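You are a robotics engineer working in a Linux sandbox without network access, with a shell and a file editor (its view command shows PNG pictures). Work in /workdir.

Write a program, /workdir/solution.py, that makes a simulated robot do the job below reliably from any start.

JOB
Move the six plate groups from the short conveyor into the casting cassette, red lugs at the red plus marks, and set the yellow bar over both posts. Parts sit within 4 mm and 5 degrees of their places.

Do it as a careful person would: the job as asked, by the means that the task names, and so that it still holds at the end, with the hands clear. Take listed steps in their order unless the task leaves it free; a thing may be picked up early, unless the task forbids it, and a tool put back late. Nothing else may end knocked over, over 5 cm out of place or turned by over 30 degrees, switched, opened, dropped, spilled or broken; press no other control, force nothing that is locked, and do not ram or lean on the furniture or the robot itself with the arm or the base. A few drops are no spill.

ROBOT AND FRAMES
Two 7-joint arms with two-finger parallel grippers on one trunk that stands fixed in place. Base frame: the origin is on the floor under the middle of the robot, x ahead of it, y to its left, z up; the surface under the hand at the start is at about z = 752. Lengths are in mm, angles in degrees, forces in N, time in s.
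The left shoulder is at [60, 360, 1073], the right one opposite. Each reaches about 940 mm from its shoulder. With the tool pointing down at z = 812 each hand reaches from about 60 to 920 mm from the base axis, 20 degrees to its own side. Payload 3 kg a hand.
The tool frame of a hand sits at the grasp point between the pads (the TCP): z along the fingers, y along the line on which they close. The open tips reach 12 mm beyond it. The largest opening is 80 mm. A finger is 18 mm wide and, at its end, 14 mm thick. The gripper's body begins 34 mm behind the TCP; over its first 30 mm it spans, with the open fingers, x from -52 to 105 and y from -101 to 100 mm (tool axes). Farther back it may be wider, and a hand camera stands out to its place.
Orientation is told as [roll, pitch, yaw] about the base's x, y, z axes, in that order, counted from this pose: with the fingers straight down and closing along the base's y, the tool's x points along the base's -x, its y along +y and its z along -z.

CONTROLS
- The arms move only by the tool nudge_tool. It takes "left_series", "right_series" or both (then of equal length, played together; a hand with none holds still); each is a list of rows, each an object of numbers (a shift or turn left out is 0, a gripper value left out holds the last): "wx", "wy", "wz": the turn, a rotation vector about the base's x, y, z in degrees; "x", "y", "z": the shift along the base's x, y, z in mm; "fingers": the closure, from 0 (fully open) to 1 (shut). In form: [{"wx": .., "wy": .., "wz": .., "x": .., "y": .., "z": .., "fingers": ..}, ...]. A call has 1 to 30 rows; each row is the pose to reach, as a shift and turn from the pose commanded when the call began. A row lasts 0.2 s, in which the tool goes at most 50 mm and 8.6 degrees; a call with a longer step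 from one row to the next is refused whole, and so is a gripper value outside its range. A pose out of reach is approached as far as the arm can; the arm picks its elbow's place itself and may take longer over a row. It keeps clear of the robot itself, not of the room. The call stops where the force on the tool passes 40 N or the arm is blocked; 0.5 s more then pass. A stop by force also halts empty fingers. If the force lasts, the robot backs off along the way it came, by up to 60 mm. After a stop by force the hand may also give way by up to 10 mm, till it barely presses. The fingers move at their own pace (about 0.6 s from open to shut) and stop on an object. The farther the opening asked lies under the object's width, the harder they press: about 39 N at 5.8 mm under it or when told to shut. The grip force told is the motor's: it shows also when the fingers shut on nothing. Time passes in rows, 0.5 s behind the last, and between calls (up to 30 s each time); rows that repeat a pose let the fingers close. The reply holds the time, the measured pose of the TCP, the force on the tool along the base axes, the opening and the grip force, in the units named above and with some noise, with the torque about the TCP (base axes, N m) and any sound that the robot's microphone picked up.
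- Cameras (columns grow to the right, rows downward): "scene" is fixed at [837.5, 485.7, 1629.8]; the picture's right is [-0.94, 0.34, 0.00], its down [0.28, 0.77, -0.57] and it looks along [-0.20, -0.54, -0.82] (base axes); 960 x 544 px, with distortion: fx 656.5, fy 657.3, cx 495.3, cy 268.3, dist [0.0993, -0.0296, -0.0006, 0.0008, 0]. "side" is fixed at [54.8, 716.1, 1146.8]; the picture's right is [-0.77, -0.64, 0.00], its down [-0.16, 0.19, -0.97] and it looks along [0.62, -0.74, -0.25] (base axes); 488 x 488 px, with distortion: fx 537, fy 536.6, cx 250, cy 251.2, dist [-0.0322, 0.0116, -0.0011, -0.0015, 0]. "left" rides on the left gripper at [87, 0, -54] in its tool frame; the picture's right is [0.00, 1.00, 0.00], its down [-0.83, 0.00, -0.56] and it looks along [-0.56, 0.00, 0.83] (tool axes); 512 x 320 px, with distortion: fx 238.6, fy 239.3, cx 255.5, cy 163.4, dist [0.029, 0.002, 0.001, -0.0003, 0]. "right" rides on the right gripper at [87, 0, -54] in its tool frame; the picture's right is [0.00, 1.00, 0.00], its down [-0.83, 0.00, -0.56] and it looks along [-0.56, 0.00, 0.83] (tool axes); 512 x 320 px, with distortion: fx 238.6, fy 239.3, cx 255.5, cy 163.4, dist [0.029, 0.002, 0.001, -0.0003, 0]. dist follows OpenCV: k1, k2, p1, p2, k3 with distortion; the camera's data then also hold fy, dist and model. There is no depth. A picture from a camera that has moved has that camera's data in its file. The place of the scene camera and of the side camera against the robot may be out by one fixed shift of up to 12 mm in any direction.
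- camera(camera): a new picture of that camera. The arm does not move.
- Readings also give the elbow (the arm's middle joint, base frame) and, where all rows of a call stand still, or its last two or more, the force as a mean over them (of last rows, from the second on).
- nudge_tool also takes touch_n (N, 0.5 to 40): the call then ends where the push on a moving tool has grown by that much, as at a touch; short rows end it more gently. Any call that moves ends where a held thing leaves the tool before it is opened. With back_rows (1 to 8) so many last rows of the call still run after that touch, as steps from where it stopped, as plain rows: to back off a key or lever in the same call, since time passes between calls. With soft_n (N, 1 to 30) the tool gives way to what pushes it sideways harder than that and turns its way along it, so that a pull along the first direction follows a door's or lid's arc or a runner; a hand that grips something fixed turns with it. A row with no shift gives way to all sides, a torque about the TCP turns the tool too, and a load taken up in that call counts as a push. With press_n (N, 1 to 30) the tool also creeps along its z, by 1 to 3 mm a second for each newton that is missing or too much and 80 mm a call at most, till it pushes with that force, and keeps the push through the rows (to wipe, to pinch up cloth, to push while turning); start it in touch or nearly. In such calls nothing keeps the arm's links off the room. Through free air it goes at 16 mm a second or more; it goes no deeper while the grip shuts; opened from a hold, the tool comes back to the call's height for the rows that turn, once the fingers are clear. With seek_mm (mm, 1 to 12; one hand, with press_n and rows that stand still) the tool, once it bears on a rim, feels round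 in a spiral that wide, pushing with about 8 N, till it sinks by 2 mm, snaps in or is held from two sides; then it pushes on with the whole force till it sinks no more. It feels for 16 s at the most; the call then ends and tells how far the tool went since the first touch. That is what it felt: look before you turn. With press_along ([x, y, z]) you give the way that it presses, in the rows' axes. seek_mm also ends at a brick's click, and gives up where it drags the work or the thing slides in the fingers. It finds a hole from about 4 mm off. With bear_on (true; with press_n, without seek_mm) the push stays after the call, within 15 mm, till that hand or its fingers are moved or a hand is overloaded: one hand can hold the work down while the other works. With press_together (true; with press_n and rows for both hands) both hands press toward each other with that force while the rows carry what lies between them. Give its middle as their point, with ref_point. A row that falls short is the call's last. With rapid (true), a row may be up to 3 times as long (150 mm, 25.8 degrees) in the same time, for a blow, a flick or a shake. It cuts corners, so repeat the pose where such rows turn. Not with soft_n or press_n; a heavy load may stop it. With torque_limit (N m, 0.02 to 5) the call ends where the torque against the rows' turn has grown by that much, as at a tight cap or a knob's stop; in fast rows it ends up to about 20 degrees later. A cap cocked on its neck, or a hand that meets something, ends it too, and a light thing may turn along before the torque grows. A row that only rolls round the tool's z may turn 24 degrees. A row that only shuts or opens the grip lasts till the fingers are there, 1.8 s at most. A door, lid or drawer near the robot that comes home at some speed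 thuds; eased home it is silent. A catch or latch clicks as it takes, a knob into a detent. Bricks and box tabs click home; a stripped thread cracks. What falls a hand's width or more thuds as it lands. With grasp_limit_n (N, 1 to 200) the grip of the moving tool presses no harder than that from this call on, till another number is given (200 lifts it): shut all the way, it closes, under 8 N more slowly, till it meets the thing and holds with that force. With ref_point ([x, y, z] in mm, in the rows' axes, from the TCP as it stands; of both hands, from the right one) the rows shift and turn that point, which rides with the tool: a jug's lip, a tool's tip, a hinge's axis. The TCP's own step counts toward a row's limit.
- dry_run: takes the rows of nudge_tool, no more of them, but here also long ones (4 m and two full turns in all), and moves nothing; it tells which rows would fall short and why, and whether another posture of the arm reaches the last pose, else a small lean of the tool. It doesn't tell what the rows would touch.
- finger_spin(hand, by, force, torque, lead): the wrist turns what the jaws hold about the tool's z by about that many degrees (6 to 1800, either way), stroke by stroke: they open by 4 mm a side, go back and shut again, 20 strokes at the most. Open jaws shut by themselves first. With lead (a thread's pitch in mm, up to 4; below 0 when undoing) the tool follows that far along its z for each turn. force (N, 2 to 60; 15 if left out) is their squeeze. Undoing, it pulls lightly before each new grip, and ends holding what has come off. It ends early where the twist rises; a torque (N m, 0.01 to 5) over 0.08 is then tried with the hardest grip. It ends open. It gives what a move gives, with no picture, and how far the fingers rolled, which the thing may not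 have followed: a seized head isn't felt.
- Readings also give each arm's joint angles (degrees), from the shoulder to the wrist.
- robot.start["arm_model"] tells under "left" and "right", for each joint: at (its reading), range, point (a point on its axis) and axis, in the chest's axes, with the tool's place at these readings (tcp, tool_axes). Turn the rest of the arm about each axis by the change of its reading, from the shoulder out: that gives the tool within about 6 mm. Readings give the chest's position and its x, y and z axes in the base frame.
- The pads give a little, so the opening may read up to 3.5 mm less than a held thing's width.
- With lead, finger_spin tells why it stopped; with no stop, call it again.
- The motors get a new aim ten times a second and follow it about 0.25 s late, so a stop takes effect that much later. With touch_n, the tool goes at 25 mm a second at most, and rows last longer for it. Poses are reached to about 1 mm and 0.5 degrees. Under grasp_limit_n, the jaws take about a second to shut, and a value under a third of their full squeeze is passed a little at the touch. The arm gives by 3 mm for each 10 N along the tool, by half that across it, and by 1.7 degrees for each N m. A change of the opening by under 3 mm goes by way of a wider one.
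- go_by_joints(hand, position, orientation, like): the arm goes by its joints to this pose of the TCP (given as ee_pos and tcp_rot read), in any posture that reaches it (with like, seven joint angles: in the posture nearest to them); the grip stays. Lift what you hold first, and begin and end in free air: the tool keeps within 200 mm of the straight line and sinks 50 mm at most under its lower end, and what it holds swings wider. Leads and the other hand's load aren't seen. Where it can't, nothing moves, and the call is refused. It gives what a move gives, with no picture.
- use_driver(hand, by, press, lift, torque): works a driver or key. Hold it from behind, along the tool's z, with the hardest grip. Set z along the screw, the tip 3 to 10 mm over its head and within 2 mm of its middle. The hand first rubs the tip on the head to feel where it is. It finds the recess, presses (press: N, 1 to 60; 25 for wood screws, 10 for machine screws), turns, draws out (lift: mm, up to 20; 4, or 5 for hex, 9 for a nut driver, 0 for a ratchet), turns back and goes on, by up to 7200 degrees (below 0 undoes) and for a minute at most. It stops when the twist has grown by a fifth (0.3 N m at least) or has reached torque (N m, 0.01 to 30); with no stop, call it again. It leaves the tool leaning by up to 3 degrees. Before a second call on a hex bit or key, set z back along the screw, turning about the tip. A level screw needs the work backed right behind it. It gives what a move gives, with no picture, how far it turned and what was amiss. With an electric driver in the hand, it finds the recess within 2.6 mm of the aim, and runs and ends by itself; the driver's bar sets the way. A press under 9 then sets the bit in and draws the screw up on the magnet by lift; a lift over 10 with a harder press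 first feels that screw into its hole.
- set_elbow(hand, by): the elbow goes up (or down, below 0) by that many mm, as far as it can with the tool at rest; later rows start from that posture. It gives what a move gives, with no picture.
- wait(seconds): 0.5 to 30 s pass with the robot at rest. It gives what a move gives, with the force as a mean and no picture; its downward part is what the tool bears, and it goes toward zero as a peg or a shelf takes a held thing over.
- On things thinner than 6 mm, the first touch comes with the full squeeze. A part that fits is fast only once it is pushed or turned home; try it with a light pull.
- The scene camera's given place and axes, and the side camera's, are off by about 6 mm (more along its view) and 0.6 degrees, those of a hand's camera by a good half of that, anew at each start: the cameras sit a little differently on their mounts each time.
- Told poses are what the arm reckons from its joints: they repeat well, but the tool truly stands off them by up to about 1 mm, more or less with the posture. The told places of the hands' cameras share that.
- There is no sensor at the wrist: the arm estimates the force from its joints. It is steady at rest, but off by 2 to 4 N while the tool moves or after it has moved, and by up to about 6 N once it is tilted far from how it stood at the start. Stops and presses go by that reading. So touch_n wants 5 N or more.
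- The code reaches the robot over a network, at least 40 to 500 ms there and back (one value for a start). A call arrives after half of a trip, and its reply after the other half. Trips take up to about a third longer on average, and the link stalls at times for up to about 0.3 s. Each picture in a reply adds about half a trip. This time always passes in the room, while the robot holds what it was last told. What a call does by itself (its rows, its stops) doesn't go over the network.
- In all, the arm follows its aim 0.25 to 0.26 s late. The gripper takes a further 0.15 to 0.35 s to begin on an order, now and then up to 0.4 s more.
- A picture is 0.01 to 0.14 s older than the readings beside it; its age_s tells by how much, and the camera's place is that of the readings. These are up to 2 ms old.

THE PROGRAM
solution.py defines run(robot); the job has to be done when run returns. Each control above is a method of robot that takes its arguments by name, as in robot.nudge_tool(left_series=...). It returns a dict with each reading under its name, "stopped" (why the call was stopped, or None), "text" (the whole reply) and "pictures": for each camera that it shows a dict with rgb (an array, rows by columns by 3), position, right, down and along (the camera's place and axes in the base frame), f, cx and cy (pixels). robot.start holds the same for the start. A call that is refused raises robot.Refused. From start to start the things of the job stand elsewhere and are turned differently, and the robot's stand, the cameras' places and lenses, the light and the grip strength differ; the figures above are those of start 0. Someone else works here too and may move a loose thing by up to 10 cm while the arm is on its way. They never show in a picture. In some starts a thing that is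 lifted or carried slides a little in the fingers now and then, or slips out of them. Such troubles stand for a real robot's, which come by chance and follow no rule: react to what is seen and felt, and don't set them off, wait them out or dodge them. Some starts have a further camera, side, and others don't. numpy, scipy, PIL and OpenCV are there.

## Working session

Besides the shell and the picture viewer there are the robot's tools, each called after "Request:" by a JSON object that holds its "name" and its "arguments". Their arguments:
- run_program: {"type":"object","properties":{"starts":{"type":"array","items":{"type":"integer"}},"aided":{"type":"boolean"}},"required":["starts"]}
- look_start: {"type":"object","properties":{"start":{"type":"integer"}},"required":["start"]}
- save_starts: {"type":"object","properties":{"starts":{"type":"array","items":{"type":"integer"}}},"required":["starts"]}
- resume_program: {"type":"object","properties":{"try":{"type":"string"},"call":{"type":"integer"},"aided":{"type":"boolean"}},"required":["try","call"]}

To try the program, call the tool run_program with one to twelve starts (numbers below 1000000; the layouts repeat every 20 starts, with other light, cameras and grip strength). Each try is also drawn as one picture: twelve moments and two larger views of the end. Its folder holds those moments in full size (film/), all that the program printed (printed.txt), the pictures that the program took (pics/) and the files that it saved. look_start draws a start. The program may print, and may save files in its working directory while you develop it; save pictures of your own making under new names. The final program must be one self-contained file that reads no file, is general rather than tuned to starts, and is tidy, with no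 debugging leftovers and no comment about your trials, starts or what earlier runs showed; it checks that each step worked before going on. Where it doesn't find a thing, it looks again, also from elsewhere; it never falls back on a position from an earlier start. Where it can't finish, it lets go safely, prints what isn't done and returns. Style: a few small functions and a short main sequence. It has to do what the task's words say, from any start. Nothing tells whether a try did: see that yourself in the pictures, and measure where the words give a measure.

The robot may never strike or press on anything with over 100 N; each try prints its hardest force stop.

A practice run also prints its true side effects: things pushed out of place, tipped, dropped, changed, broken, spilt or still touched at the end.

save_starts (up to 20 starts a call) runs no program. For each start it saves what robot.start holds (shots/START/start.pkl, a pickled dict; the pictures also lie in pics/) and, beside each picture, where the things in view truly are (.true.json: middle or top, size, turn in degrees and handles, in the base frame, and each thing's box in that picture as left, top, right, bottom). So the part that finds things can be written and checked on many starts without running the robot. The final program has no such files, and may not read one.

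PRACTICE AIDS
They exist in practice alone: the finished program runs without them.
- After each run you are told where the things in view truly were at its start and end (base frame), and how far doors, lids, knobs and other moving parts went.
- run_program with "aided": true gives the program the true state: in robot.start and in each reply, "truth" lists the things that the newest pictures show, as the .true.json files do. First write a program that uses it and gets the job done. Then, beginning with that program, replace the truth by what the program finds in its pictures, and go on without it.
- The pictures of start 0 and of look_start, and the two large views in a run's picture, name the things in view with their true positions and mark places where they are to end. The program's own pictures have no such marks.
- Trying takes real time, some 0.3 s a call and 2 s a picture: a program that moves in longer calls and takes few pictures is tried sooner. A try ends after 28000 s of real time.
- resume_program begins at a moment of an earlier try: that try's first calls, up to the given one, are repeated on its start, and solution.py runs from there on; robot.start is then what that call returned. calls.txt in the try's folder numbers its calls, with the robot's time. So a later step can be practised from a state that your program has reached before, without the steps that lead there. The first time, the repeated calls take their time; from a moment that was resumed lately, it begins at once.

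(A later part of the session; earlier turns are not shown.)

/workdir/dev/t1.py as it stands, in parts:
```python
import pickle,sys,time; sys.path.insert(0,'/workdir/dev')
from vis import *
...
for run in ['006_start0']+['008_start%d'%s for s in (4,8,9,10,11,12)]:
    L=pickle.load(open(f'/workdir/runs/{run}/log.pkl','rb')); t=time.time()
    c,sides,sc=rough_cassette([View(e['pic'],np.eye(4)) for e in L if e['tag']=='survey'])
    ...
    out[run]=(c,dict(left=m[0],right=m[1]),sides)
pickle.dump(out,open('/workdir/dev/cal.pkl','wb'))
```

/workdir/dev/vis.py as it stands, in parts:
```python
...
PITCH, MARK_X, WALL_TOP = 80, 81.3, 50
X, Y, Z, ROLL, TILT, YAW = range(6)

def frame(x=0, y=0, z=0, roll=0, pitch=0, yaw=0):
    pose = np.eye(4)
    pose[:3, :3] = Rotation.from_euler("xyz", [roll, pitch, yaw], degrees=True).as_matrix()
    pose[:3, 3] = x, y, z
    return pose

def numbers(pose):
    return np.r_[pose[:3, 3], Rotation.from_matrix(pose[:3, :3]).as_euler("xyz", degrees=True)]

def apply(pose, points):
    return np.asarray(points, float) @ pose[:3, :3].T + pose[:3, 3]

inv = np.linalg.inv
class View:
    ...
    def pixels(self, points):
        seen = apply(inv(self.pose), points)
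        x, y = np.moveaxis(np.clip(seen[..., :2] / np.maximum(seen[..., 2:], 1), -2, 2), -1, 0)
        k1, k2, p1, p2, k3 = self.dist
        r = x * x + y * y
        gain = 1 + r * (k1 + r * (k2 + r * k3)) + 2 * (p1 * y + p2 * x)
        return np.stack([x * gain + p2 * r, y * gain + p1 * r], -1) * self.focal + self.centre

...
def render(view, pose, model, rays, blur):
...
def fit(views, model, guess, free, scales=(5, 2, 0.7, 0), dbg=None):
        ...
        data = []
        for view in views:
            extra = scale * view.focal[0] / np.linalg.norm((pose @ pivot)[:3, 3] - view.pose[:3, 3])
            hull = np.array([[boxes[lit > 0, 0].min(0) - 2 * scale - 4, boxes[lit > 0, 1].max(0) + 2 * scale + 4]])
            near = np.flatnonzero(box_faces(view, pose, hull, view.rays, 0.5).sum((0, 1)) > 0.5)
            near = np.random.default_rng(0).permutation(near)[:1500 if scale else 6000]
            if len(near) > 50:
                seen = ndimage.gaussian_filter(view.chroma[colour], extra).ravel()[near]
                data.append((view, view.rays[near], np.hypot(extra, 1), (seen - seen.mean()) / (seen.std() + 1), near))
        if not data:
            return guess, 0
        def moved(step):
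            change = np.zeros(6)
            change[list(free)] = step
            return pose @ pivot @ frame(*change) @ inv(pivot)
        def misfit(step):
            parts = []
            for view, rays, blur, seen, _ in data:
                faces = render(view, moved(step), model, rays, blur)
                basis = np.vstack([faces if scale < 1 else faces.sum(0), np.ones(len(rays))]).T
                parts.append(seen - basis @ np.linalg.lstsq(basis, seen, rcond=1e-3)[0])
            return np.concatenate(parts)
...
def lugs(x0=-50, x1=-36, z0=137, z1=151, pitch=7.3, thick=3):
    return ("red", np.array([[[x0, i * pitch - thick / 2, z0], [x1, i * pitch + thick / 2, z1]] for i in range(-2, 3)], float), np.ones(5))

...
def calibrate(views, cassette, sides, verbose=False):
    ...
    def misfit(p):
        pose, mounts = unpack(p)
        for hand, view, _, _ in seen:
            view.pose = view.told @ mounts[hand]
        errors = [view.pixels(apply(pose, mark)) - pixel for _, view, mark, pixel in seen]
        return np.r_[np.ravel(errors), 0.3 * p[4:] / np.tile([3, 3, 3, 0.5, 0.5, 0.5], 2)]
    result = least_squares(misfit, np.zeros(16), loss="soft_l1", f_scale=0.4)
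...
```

```bash
cd /workdir; sed -i 's|return np.r_\[np.ravel(errors), 0.3 \* p\[4:\] / np.tile(\[3, 3, 3, 0.5, 0.5, 0.5\], 2)\]|return np.r_[np.ravel(errors), 0.3 * p / np.r_[50, 50, 0.3, 10, np.tile([3, 3, 3, 0.5, 0.5, 0.5], 2)]]|; s/:-12/:-16/g' dev/vis.py; python dev/t1.py; cat > dev/t2.py <<'E'
import pickle,sys,time; sys.path.insert(0,'/workdir/dev')
from vis import *
np.set_printoptions(suppress=True,linewidth=200)
cal=pickle.load(open('/workdir/dev/cal.pkl','rb'))
def truth(e,what='group',off=(0,0,50)):
    t=min([t for t in e['truth'] if what in t['name']],key=lambda t:np.linalg.norm(np.subtract(t['centre'],e['pose'][:3]-off)))
    return frame(*t['centre'][:2],t['foot_top_z'][0],yaw=t['yaw']),t
if __name__=='__main__':
  M=lugs()
  for run,(c,m,sides) in cal.items():
    L=pickle.load(open(f'/workdir/runs/{run}/log.pkl','rb'))
    for i,e in enumerate(L):
        if e['tag'] in('pre','shut','held','placed'):
            T,t=truth(e)
            if t['tilt']>5: continue
            v=View(e['pic'],m[e['cam']]); t0=time.time()
            P,s=fit([v],M,T@frame(2,-2,1,0,1,2),(X,Y,Z,TILT,YAW))
            print(run,i,e['tag'].ljust(6),e['cam'].ljust(5),'lug',(apply(inv(T)@P,(-43,0,144))-(-43,0,144)).round(1),'ang',numbers(inv(T)@P)[3:].round(1),'tilt',t['tilt'],round(s,2),round(time.time()-t0,2))
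E
python dev/t2.py
```

```text
006_start0 None [569.   0. 752.   0.   0.   0.] [ 1. -1.  1. -1.  1. -1.] 0.3 0.2
[[0, 3, 0, 0, 2], [2, 3, 0, 0, 2]] 0.16 1.06 [-0.41  0.7  -0.21 -0.1  -0.09  0.03  0.88 -1.78 -0.89 -0.36  0.03  0.74]
    [574.98   0.44 752.02   0.     0.    -0.13] 0.6
008_start4 (np.float64(525.0), np.float64(-150.0)) [ 521. -147.  752.    0.    0.    0.] [ 1. -1.  1. -1.  1. -1.] 0.3 0.2
[[3, 3, 0, 0, 1], [2, 3, 0, 0, 3]] 0.04 0.12 [-2.11  0.37  3.54 -0.31 -0.37  0.19  1.76 -2.82  4.68 -0.24 -0.27 -0.33]
    [ 525.32 -150.61  752.07    0.      0.     -0.17] 0.6
008_start8 (np.float64(475.0), np.float64(-50.0)) [473. -48. 752.   0.   0.   0.] [ 1. -1.  1. -1.  1. -1.] 0.31 0.2
[[2, 3, 0, 0, 3], [0, 3, 0, 0, 3]] 0.08 0.23 [-3.26 -1.32 -1.87 -0.01  0.08 -0.21  0.3  -1.84  6.22  0.07  0.08 -0.4 ]
    [474.42 -50.83 752.03   0.     0.     0.07] 0.6
008_start9 (np.float64(475.0), np.float64(-100.0)) [ 473. -102.  752.    0.    0.    0.] [ 1. -1.  1. -1.  1. -1.] 0.32 0.2
[[3, 3, 0, 0, 2], [3, 3, 0, 0, 3]] 0.08 0.33 [ 0.8   2.12 -5.14 -0.14  0.15  0.22  2.78 -3.51  3.95 -0.31  0.08 -0.17]
    [ 474.62 -100.05  752.01    0.      0.     -0.08] 0.6
008_start10 (np.float64(475.0), np.float64(50.0)) [470.  45. 752.   0.   0.   0.] [ 1. -1.  1. -1.  1. -1.] 0.19 0.2
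[[1, 3, 0, 0, 0], [0, 3, 0, 0, 3]] 0.03 0.07 [ 0.71  2.99  1.18 -0.38  0.11 -0.18  2.13 -0.08 -3.    0.15  0.05 -0.17]
    [475.04  49.97 751.97   0.     0.    -0.13] 0.6
008_start11 (np.float64(425.0), np.float64(-100.0)) [422. -96. 752.   0.   0.   0.] [ 1. -1.  1. -1.  1. -1.] 0.3 0.2
[[1, 3, 0, 0, 3], [1, 3, 0, 0, 3]] 0.06 0.17 [ 2.65  0.66 -3.99 -0.27 -0.08  0.03 -0.01 -1.05  2.39 -0.39 -0.33 -0.09]
    [424.89 -99.48 752.01   0.     0.    -0.3 ] 0.6
008_start12 (np.float64(575.0), np.float64(-150.0)) [ 572. -147.  752.    0.    0.    0.] [ 1. -1.  1. -1.  1. -1.] 0.28 0.2
[[0, 3, 0, 0, 3], [2, 3, 0, 0, 3]] 0.14 0.5 [-1.59 -0.65  5.14 -0.09 -0.19  0.58  0.14  0.14  4.08 -0.15 -0.25  0.23]
    [ 575.77 -149.64  752.05    0.      0.     -0.19] 0.5
006_start0 12 pre    right lug [ 5.   0.7 -7.1] ang [-0.  -4.1 -0.4] tilt 0 0.97 0.16
006_start0 14 shut   right lug [ 2.4  0.5 -3.7] ang [-0.  -3.3 -0.2] tilt 0 0.89 0.19
006_start0 17 pre    right lug [ 5.1  0.4 -7.1] ang [-0.  -4.5  0. ] tilt 0 0.97 0.14
006_start0 19 shut   right lug [ 2.4  0.4 -3.2] ang [-0.1 -1.7  0.1] tilt 0 0.89 0.2
006_start0 20 held   right lug [ 1.9 -0.  -2.9] ang [-0.1 -2.2  0. ] tilt 0 0.85 0.18
006_start0 21 placed right lug [  3.4   0.1 -10.3] ang [-0.   1.3  0.1] tilt 0 0.97 0.15
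006_start0 22 pre    right lug [ 5.1  0.6 -7.8] ang [-0.  -4.6  0.4] tilt 0 0.97 0.13
006_start0 24 shut   right lug [ 1.6  0.  -3.1] ang [-0.1 -1.4 -0.4] tilt 0 0.88 0.18
006_start0 25 held   right lug [ 1.5 -1.  -3.1] ang [-0.1 -1.4 -0.2] tilt 1 0.85 0.18
006_start0 26 placed right lug [  2.7  -0.9 -10.3] ang [-0.   6.5 -0. ] tilt 0 0.98 0.14
006_start0 27 pre    left  lug [ 6.3 -0.9 -6.3] ang [-0.  -6.  -0.5] tilt 0 0.95 0.16
006_start0 29 shut   left  lug [ 4.  -0.9 -1.6] ang [-0.  -2.  -0.2] tilt 0 0.9 0.17
006_start0 30 held   left  lug [ 3.6 -0.9 -1.7] ang [-0.1 -1.6  0.2] tilt 0 0.83 0.19
006_start0 31 placed left  lug [ 3.7 -0.8 -9. ] ang [-0.  -2.1 -0.3] tilt 0 0.96 0.14
006_start0 32 pre    left  lug [ 5.7 -1.1 -5.8] ang [ 0.  -4.1  0. ] tilt 0 0.95 0.13
006_start0 34 shut   left  lug [ 4.1 -1.1 -1.8] ang [-0.1 -2.3  0.1] tilt 0 0.91 0.13
006_start0 35 held   left  lug [ 2.4 -0.1 -1.5] ang [-0.1 -1.7  0.1] tilt 0 0.87 0.16
006_start0 36 placed left  lug [ 2.4 -0.2 -8.3] ang [-0.   3.6  0. ] tilt 0 0.97 0.13
006_start0 37 pre    left  lug [ 5.6 -1.  -6.2] ang [-0.  -2.5 -0. ] tilt 0 0.96 0.13
006_start0 39 shut   left  lug [ 4.  -0.9 -2. ] ang [-0.  -3.1  0.2] tilt 0 0.93 0.17
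008_start4 15 pre    right lug [ 5.  -0.5 -6. ] ang [-0.  -3.8 -0.1] tilt 0 0.96 0.17
008_start4 16 shut   right lug [ 2.3 -0.2  0.4] ang [-0.1  7.4  0.4] tilt 0 0.71 0.19
008_start8 15 pre    right lug [ 5.7 -0.1 -5.5] ang [-0.  -4.2 -0.2] tilt 0 0.96 0.16
008_start8 16 shut   right lug [ 3.6  0.4 -0. ] ang [-0.1 -0.6  0.3] tilt 0 0.8 0.21
008_start8 17 held   right lug [ 3.7  0.  -1.1] ang [-0.   2.8  0.3] tilt 0 0.92 0.21
008_start8 18 placed right lug [ 2.9  0.5 -8.5] ang [-0.   5.7  0.4] tilt 0 0.97 0.14
008_start8 19 pre    left  lug [ 5.3 -0.2 -6.7] ang [ 0.  -3.2 -0.3] tilt 0 0.96 0.13
008_start8 20 shut   left  lug [ 2.6  0.3 -2.1] ang [-0.  -1.7  0.3] tilt 0 0.89 0.16
008_start8 21 held   left  lug [ 2.5  0.4 -1.7] ang [-0.  -1.8  0.6] tilt 0 0.88 0.18
008_start8 22 placed left  lug [ 3.1 -0.5 -9.9] ang [0.  0.9 0.1] tilt 0 0.98 0.13
008_start9 15 pre    right lug [ 4.7  0.2 -6.3] ang [-0.  -3.2 -0.2] tilt 0 0.96 0.14
008_start9 16 shut   right lug [ 1.9  0.2 -2. ] ang [-0.1  0.1 -1. ] tilt 0 0.9 0.21
008_start9 17 held   right lug [ 1.8 -0.  -1.5] ang [-0.  -0.5 -0.4] tilt 0 0.92 0.18
008_start9 18 placed right lug [ 2.7 -0.1 -9.2] ang [-0.   6.  -0.4] tilt 0 0.98 0.13
008_start9 19 pre    right lug [ 4.4 -0.  -6.1] ang [-0.  -1.2 -0.3] tilt 0 0.96 0.14
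008_start9 20 shut   right lug [ 1.8  0.2 -2.5] ang [-0.1  0.7 -0.7] tilt 0 0.91 0.2
008_start9 24 pre    right lug [ 5.3  0.5 -6.5] ang [-0.  -0.7 -0.8] tilt 0 0.96 0.12
008_start9 25 shut   right lug [ 2.1  0.4 -2.1] ang [-0.1  1.1 -0.9] tilt 0 0.9 0.23
008_start9 26 held   right lug [ 1.9  0.6 -2.1] ang [-0.1 -0.5 -0.8] tilt 0 0.81 0.21
008_start9 27 placed right lug [ 2.6  0.3 -9.9] ang [-0.   3.  -0.5] tilt 0 0.97 0.14
008_start9 31 held   left  lug [-0.2  0.9 -1.5] ang [-0.  -4.2  0.1] tilt 2 0.81 0.2
008_start10 15 pre    right lug [ 5.4 -0.1 -5.9] ang [-0.  -4.6 -0. ] tilt 0 0.97 0.16
008_start10 16 shut   right lug [ 2.9  0.7 -2.1] ang [-0.  -1.2 -0.2] tilt 0 0.88 0.2
008_start10 17 held   right lug [ 3.2 -0.2 -1.4] ang [-0.  -1.   0.3] tilt 0 0.91 0.15
008_start10 18 placed right lug [ 2.7  0.4 -9.4] ang [-0.   6.2  0.3] tilt 0 0.98 0.13
008_start10 19 pre    left  lug [ 5.8  0.  -6.3] ang [-0.  -4.1 -0.2] tilt 0 0.96 0.13
008_start10 20 shut   left  lug [ 3.8  0.  -2.4] ang [-0.1 -2.2 -0. ] tilt 0 0.9 0.18
008_start10 21 held   left  lug [ 4.1  0.5 -1.7] ang [-0.1 -2.8 -0.6] tilt 0 0.81 0.19
008_start10 22 placed left  lug [ 3.6  1.4 -9.1] ang [-0.  -1.3 -0.4] tilt 0 0.97 0.13
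008_start11 15 pre    right lug [ 3.5  1.3 -5.7] ang [ 0.  -3.  -0.3] tilt 0 0.95 0.13
008_start11 16 shut   right lug [ 1.7  1.3 -1.7] ang [-0.  -1.2 -0.4] tilt 0 0.89 0.17
008_start11 17 held   right lug [ 1.8  0.2 -1.3] ang [-0.  -2.   0.2] tilt 0 0.89 0.18
008_start11 18 placed right lug [ 2.6 -0.  -8.8] ang [ 0.  -1.6  0.1] tilt 0 0.97 0.13
008_start11 19 pre    right lug [ 3.7  1.7 -5.8] ang [-0.  -3.3 -0.3] tilt 0 0.96 0.13
008_start11 20 shut   right lug [ 1.5  1.9 -1.5] ang [-0.  -2.  -0.5] tilt 0 0.9 0.23
008_start11 21 held   right lug [ 1.6  1.7 -1.7] ang [-0.  -2.8  0.3] tilt 0 0.85 0.21
008_start11 22 placed right lug [ 1.5  1.  -8.4] ang [-0.  -0.7 -0.2] tilt 0 0.97 0.13
008_start11 26 held   left  lug [-1.1  1.5 -2.5] ang [-0.  -3.8 -0.7] tilt 3 0.89 0.18
008_start12 15 pre    right lug [ 4.8  0.8 -6.9] ang [-0.   2.6  0.1] tilt 0 0.92 0.17
008_start12 16 shut   right lug [ 1.8  0.1 -1.9] ang [-0.  -1.5 -0.4] tilt 0 0.87 0.21
008_start12 17 held   right lug [ 1.5 -0.5 -1.7] ang [-0.  -1.1  0.2] tilt 0 0.89 0.17
008_start12 18 placed right lug [  1.9  -0.2 -10.3] ang [-0.   6.8 -0.2] tilt 0 0.98 0.13
008_start12 19 pre    right lug [ 5.8  0.6 -7.1] ang [ 0.  -4.1 -0.3] tilt 0 0.95 0.16
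008_start12 20 shut   right lug [ 2.7  1.2 -2. ] ang [-0.  -1.8 -0.5] tilt 0 0.87 0.22
008_start12 21 held   right lug [ 1.4 -0.6 -2.3] ang [ 0.  -0.8 -0.4] tilt 0 0.82 0.21
008_start12 22 placed right lug [ 1.6 -0.6 -9.7] ang [-0.   7.5 -0.1] tilt 0 0.98 0.14
```

```bash
cd /workdir; cat > dev/t3.py <<'E'
from t2 import *
items=[]
for run,(c,m,sides) in cal.items():
    L=pickle.load(open(f'/workdir/runs/{run}/log.pkl','rb'))
    for i,e in enumerate(L):
        if e['tag'] in('pre','shut','held','placed'):
            T,t=truth(e)
            if t['tilt']>0: continue
            items.append((View(e['pic'],m[e['cam']]),T,e['tag']))
items=items[::2]
d=np.array([-50,-36,137,151,7.0,3.])
def res(d,v,P,data):
    _,rays,blur,seen,_=data
    f=render(v,P,lugs(*d),rays,blur); B=np.vstack([f,np.ones(len(rays))]).T
    return seen-B@np.linalg.lstsq(B,seen,rcond=1e-3)[0]
for it in range(3):
    D=[]
    for v,T,tag in items:
        dbg=[]; P,s=fit([v],lugs(*d),T,(X,Y,Z,YAW),dbg=dbg); D.append((v,T,numbers(inv(T)@P),dbg[0][0][0]))
    # joint Gauss-Newton with Schur complement
    H=np.zeros((6,6));g=np.zeros(6)
    for v,T,p,data in D:
        q=np.r_[d,p[[0,1,2,5]]]
        F=lambda q: res(q[:6],v,T@frame(*q[6:9],yaw=q[9]),data)
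        e=F(q); J=np.array([(F(q+0.05*u)-e)/0.05 for u in np.eye(10)]); W=J/(1+(e/.5)**2)
        A=W@J.T; b=W@e; w=np.array([3,3,3,3.]); A[6:,6:]+=np.diag(w); b[6:]+=w*q[6:]
        K=A[:6,6:]@inv(A[6:,6:]); H+=A[:6,:6]-K@A[6:,:6]; g+=b[:6]-K@b[6:]
    d=d-np.linalg.solve(H,g); print(d.round(2))
tiles=[]
for v,T,tag in items[:12]:
    dbg=[]; P,s=fit([v],lugs(*d),T,(X,Y,Z,TILT,YAW),dbg=dbg)
    print(tag,(apply(inv(T)@P,(-43,0,144))-(-43,0,144)).round(1),'ang',numbers(inv(T)@P)[3:].round(1),round(s,2))
    if tag in('shut','held'):
        im=cv2.resize(v.rgb,None,fx=4,fy=4,interpolation=cv2.INTER_CUBIC)
        for lo,hi in lugs(*d)[1]:
            for k in range(8):
                p=np.where([k&1,k&2,k&4],hi,lo); u=(v.pixels(apply(P,p))+.5)*4-.5; cv2.circle(im,tuple(u.round().astype(int).tolist()),2,(0,255,0),-1)
        tiles.append(im[640:1280,600:1450])
cv2.imwrite('/workdir/dbg/m.png',np.vstack([np.hstack(tiles[:2]),np.hstack(tiles[2:4])])[...,::-1])
E
cd dev; python t3.py
```

```text
[-49.49 -35.43 135.99 149.78   6.97   2.75]
[-49.69 -35.51 136.19 149.88   6.98   2.57]
[-49.84 -35.59 136.45 150.08   6.98   2.45]
pre [-0.2  0.7 -0.8] ang [ 0.  -1.7 -0.3] 0.98
pre [-0.1  0.5 -0.8] ang [ 0.  -1.7 -0. ] 0.98
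held [-0.8 -0.  -0.5] ang [-0.  -1.2  0.2] 0.9
pre [-0.3  0.5 -1.3] ang [ 0.  -1.9  0.3] 0.98
placed [ 0.1 -0.9 -1.5] ang [0.  0.5 0. ] 0.98
shut [ 1.4 -0.8  0.7] ang [-0.  -0.9 -0.2] 0.94
placed [ 0.8 -0.8 -0.4] ang [ 0.  -3.  -0.3] 0.95
shut [ 1.6 -1.1  0.6] ang [-0.  -1.1 -0. ] 0.94
placed [-0.3 -0.2  0.5] ang [ 0.  -1.6  0. ] 0.96
shut [ 1.4 -0.9  0.7] ang [-0.  -1.6  0.2] 0.95
shut [-0.1 -0.1  2.2] ang [-0.   2.8 -0. ] 0.75
shut [1.2 0.4 1.9] ang [-0.  -1.8  0.4] 0.83
```

View /workdir/dbg/m.png

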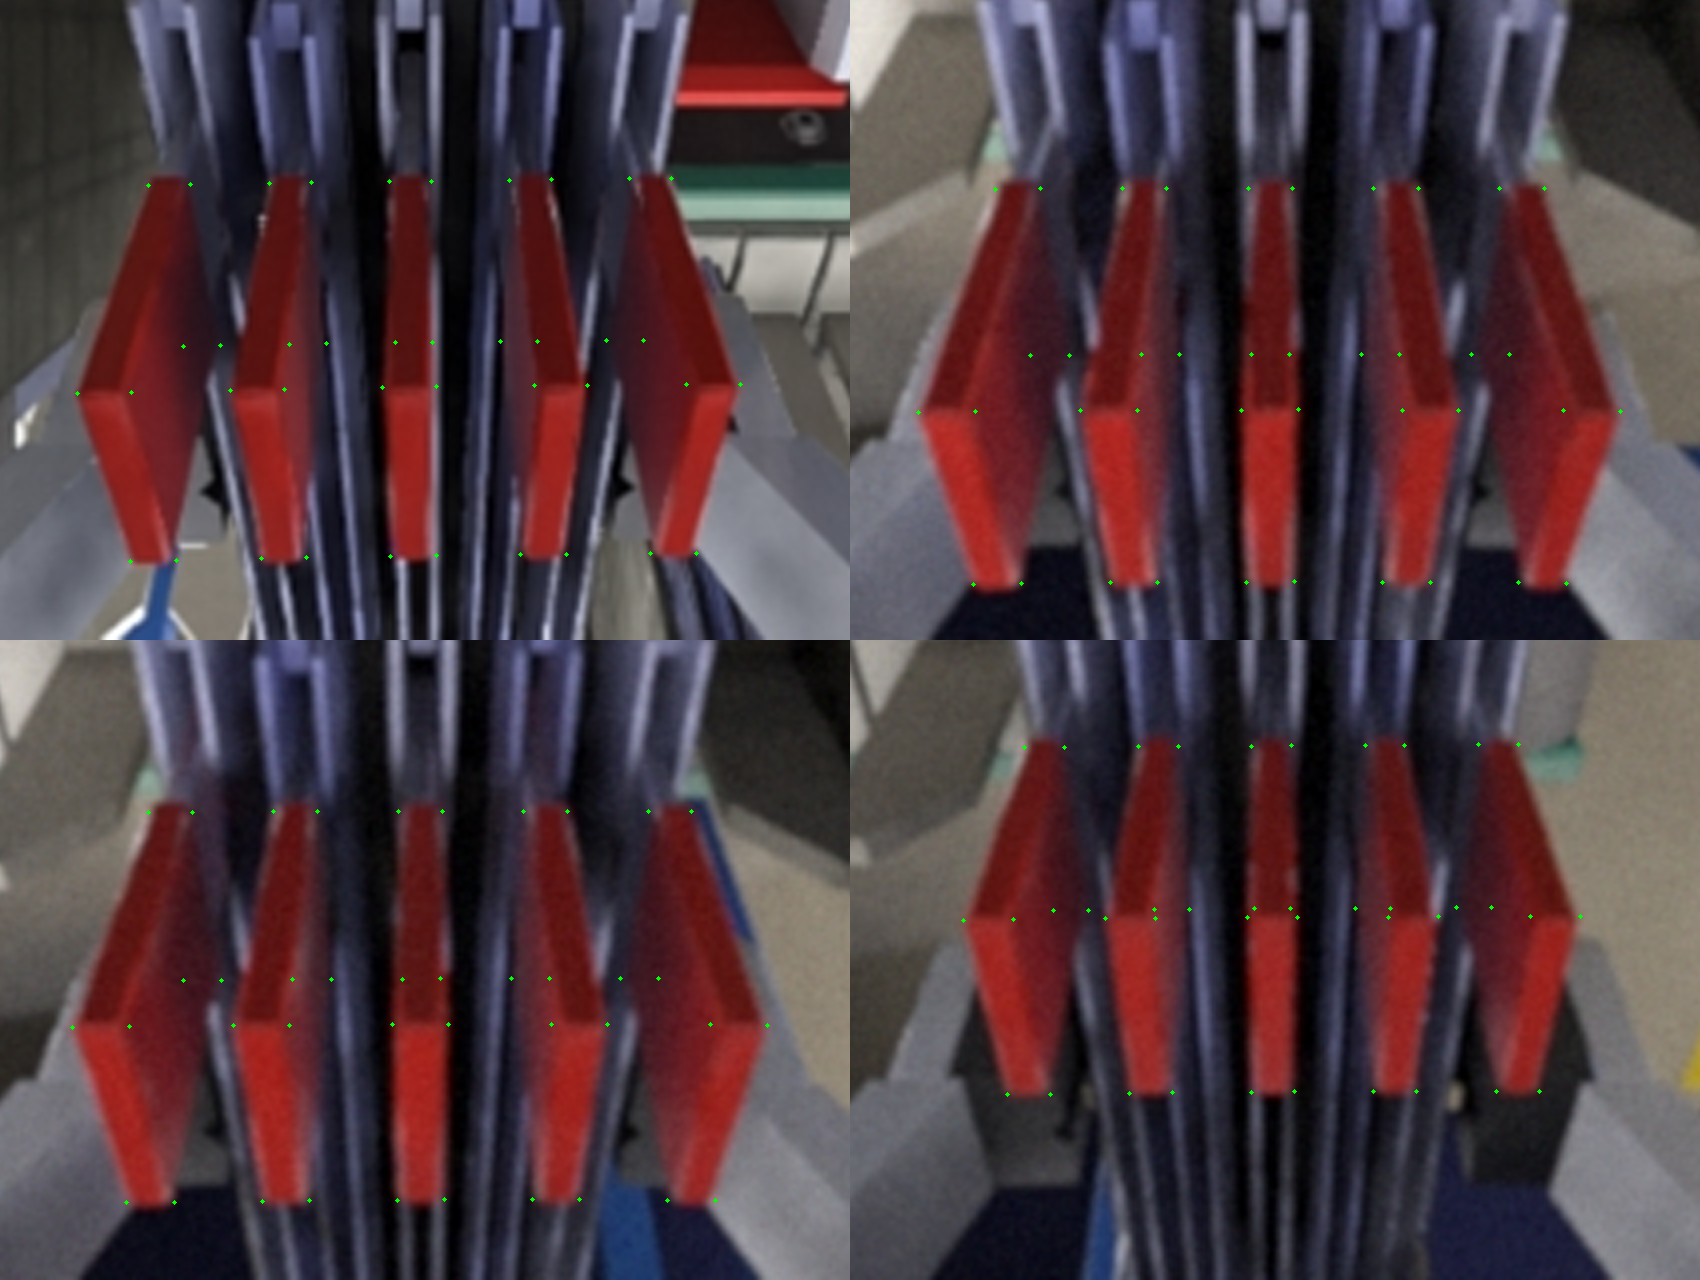

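```bash
cd /workdir/dev; python - <<'E'
import re
s=open('vis.py').read()
s=s.replace("""                data.append((view, view.rays[near], np.hypot(extra, 1), (seen - seen.mean()) / (seen.std() + 1), near))""",
"""                trust = 1 - SIDE * (scale < 1) * render(view, pose, model, view.rays[near], 1.5)[Y]
                data.append((view, view.rays[near], np.hypot(extra, 1), (seen - seen.mean()) / (seen.std() + 1), trust))""")
s=s.replace("""            for view, rays, blur, seen, _ in data:""","""            for view, rays, blur, seen, trust in data:""")
s=s.replace("""                basis = np.vstack([faces if scale < 1 else faces.sum(0), np.ones(len(rays))]).T
                parts.append(seen - basis @ np.linalg.lstsq(basis, seen, rcond=1e-3)[0])""",
"""                basis = (np.vstack([faces if scale < 1 else faces.sum(0), np.ones(len(rays))]) * trust).T
                parts.append(seen * trust - basis @ np.linalg.lstsq(basis, seen * trust, rcond=1e-3)[0])""")
s=s.replace("X, Y, Z, ROLL","SIDE=0.8\nX, Y, Z, ROLL")
open('vis.py','w').write(s)
s=open('t3.py').read()
s=s.replace("_,rays,blur,seen,_=data","_,rays,blur,seen,trust=data; seen=seen*trust").replace("B=np.vstack([f,np.ones(len(rays))]).T","B=(np.vstack([f,np.ones(len(rays))])*trust).T").replace("[-50,-36,137,151,7.0,3.]","[-50,-36,137,151,7.0,2.2]").replace('range(3)','range(4)')
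open('t3.py','w').write(s)
E
python t3.py | head -4
cat > t4.py <<'E'
from t2 import *
import vis
for dims in [(-50,-36,137,151,7,2.2),(-50,-36,136.5,150.5,7,2.0)]:
  M=lugs(*dims); R={}
  for run,(c,m,sides) in cal.items():
    L=pickle.load(open(f'/workdir/runs/{run}/log.pkl','rb'))
    for i,e in enumerate(L):
        if e['tag'] in('pre','shut','held','placed'):
            T,t=truth(e)
            if t['tilt']>5: continue
            v=View(e['pic'],m[e['cam']])
            if e['tag'] in('shut','held'):
                H=frame(*e['pose']); P,s=fit([v],M,H@frame(1,0,-123),(X,Y,Z,TILT,YAW))
                if dims[2]==137: print(run,i,e['tag'],e['cam'].ljust(5),apply(inv(H)@P,(-43,0,144)).round(1),numbers(inv(H)@P)[4:].round(1),t['tilt'],round(s,2),v.pixels(apply(P,(-36,0,151)))[1].round())
            else: P,s=fit([v],M,T@frame(2,-2,1,0,1,2),(X,Y,Z,TILT,YAW))
            if t['tilt']==0: R.setdefault(e['tag'],[]).append(np.r_[apply(inv(T)@P,(-43,0,144))-(-43,0,144),numbers(inv(T)@P)[4:],s])
  for k,r in R.items(): print(k,np.mean(r,0).round(2),np.std(r,0).round(2))
E
python t4.py
```

```text
[-49.9  -35.67 136.17 150.07   7.     2.25]
[-49.95 -35.62 136.23 150.06   6.99   2.28]
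[-49.98 -35.58 136.26 150.06   6.99   2.29]
[-50.   -35.55 136.28 150.05   6.99   2.3 ]
006_start0 14 shut right [-43.4   0.3  13.7] [-1.6 -0.1] 0 0.98 266.0
006_start0 19 shut right [-42.    0.3  20.2] [-1.  -0.2] 0 0.97 299.0
006_start0 20 held right [-42.7   0.2  20.5] [-1.9 -0.2] 0 0.93 299.0
006_start0 24 shut right [-43.5  -0.2  20.1] [-1.6 -0. ] 0 0.98 295.0
006_start0 25 held right [-43.7   0.   20.1] [-1.  -0.1] 1 0.94 294.0
006_start0 29 shut left  [-41.3  -0.6  22.5] [-1.6  0.2] 0 0.97 306.0
006_start0 30 held left  [-41.1  -0.7  22.4] [-1.2  0. ] 0 0.87 305.0
006_start0 34 shut left  [-41.4  -0.8  21.5] [-1.5  0.1] 0 0.96 300.0
006_start0 35 held left  [-42.6  -0.7  21.8] [-0.9  0. ] 0 0.93 299.0
006_start0 39 shut left  [-41.4  -0.4  15.5] [-1.6  0.2] 0 0.97 272.0
008_start4 16 shut right [-42.3   0.6  22.9] [-0.5 -0. ] 0 0.98 337.0
008_start8 16 shut right [-42.1   0.4  23.9] [-1.5 -0. ] 0 0.96 350.0
008_start8 17 held right [-41.9   0.3  23.4] [ 0.8 -0.2] 0 0.98 344.0
008_start8 20 shut left  [-42.9   0.2  22.1] [-0.8 -0.1] 0 0.97 307.0
008_start8 21 held left  [-42.6  -0.1  22.1] [-1.5 -0.1] 0 0.95 306.0
008_start9 16 shut right [-43.    0.4  22.5] [-0.7  0.2] 0 0.98 332.0
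008_start9 17 held right [-43.4   0.7  21.9] [-0.3 -0.3] 0 0.98 328.0
008_start9 20 shut right [-43.3   0.4  21.5] [-0.5 -0.2] 0 0.97 329.0
008_start9 25 shut right [-43.1   0.7  22.7] [-0.1 -0.6] 0 0.97 335.0
008_start9 26 held right [-43.1   0.2  22.5] [-0.9 -0.1] 0 0.89 333.0
008_start9 31 held left  [-43.    0.7  20.8] [-3.3 -0. ] 2 0.89 274.0
008_start10 16 shut right [-42.2   1.   22.8] [-1.5 -0. ] 0 0.97 301.0
008_start10 17 held right [-41.7   0.5  23.1] [-0.6 -0.3] 0 0.97 300.0
008_start10 20 shut left  [-41.7   0.5  21.8] [-1.1  0.1] 0 0.97 291.0
008_start10 21 held left  [-41.9   0.8  21.7] [-1.6  0. ] 0 0.85 290.0
008_start11 16 shut right [-43.6   1.2  23.9] [-0.8 -0.6] 0 0.97 320.0
008_start11 17 held right [-43.3   0.9  23.6] [-1.8  0. ] 0 0.97 319.0
008_start11 20 shut right [-43.6   1.4  22.8] [-1.3 -0.4] 0 0.97 315.0
008_start11 21 held right [-43.9   1.1  22.8] [-1.2 -0.2] 0 0.93 314.0
008_start11 26 held left  [-42.    0.5  13.4] [-4.  -0.1] 3 0.95 257.0
008_start12 16 shut right [-43.3   0.2  22.5] [-1.1 -0.2] 0 0.96 312.0
008_start12 17 held right [-43.4   0.4  22.1] [-1.  -0.4] 0 0.97 311.0
008_start12 20 shut right [-42.5   0.9  22.6] [-1.  -0.5] 0 0.97 317.0
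008_start12 21 held right [-42.9   0.1  22.2] [-0.6 -0.3] 0 0.92 315.0
pre [ 0.38  0.17 -0.89 -3.92 -0.11  0.97] [0.65 0.7  0.48 1.53 0.33 0.02]
shut [ 0.2   0.29 -0.57 -1.07 -0.06  0.97] [0.87 0.72 0.53 0.45 0.21 0.01]
held [ 0.05  0.11 -0.22 -1.01 -0.05  0.93] [0.9  0.61 0.45 0.66 0.17 0.04]
placed [ 0.26  0.02 -1.18 -1.   -0.03  0.97] [0.57 0.64 0.72 1.98 0.23 0.02]
pre [ 0.06  0.17 -0.06 -4.14 -0.08  0.96] [0.65 0.7  0.48 1.67 0.38 0.02]
shut [-0.06  0.29  0.08 -0.94 -0.02  0.97] [0.86 0.72 0.5  0.35 0.24 0.01]
held [-0.19  0.12  0.45 -1.08  0.05  0.93] [0.91 0.62 0.46 0.5  0.17 0.04]
placed [ 0.12  0.02 -0.19 -1.45 -0.04  0.96] [0.57 0.64 0.71 1.98 0.22 0.02]
```

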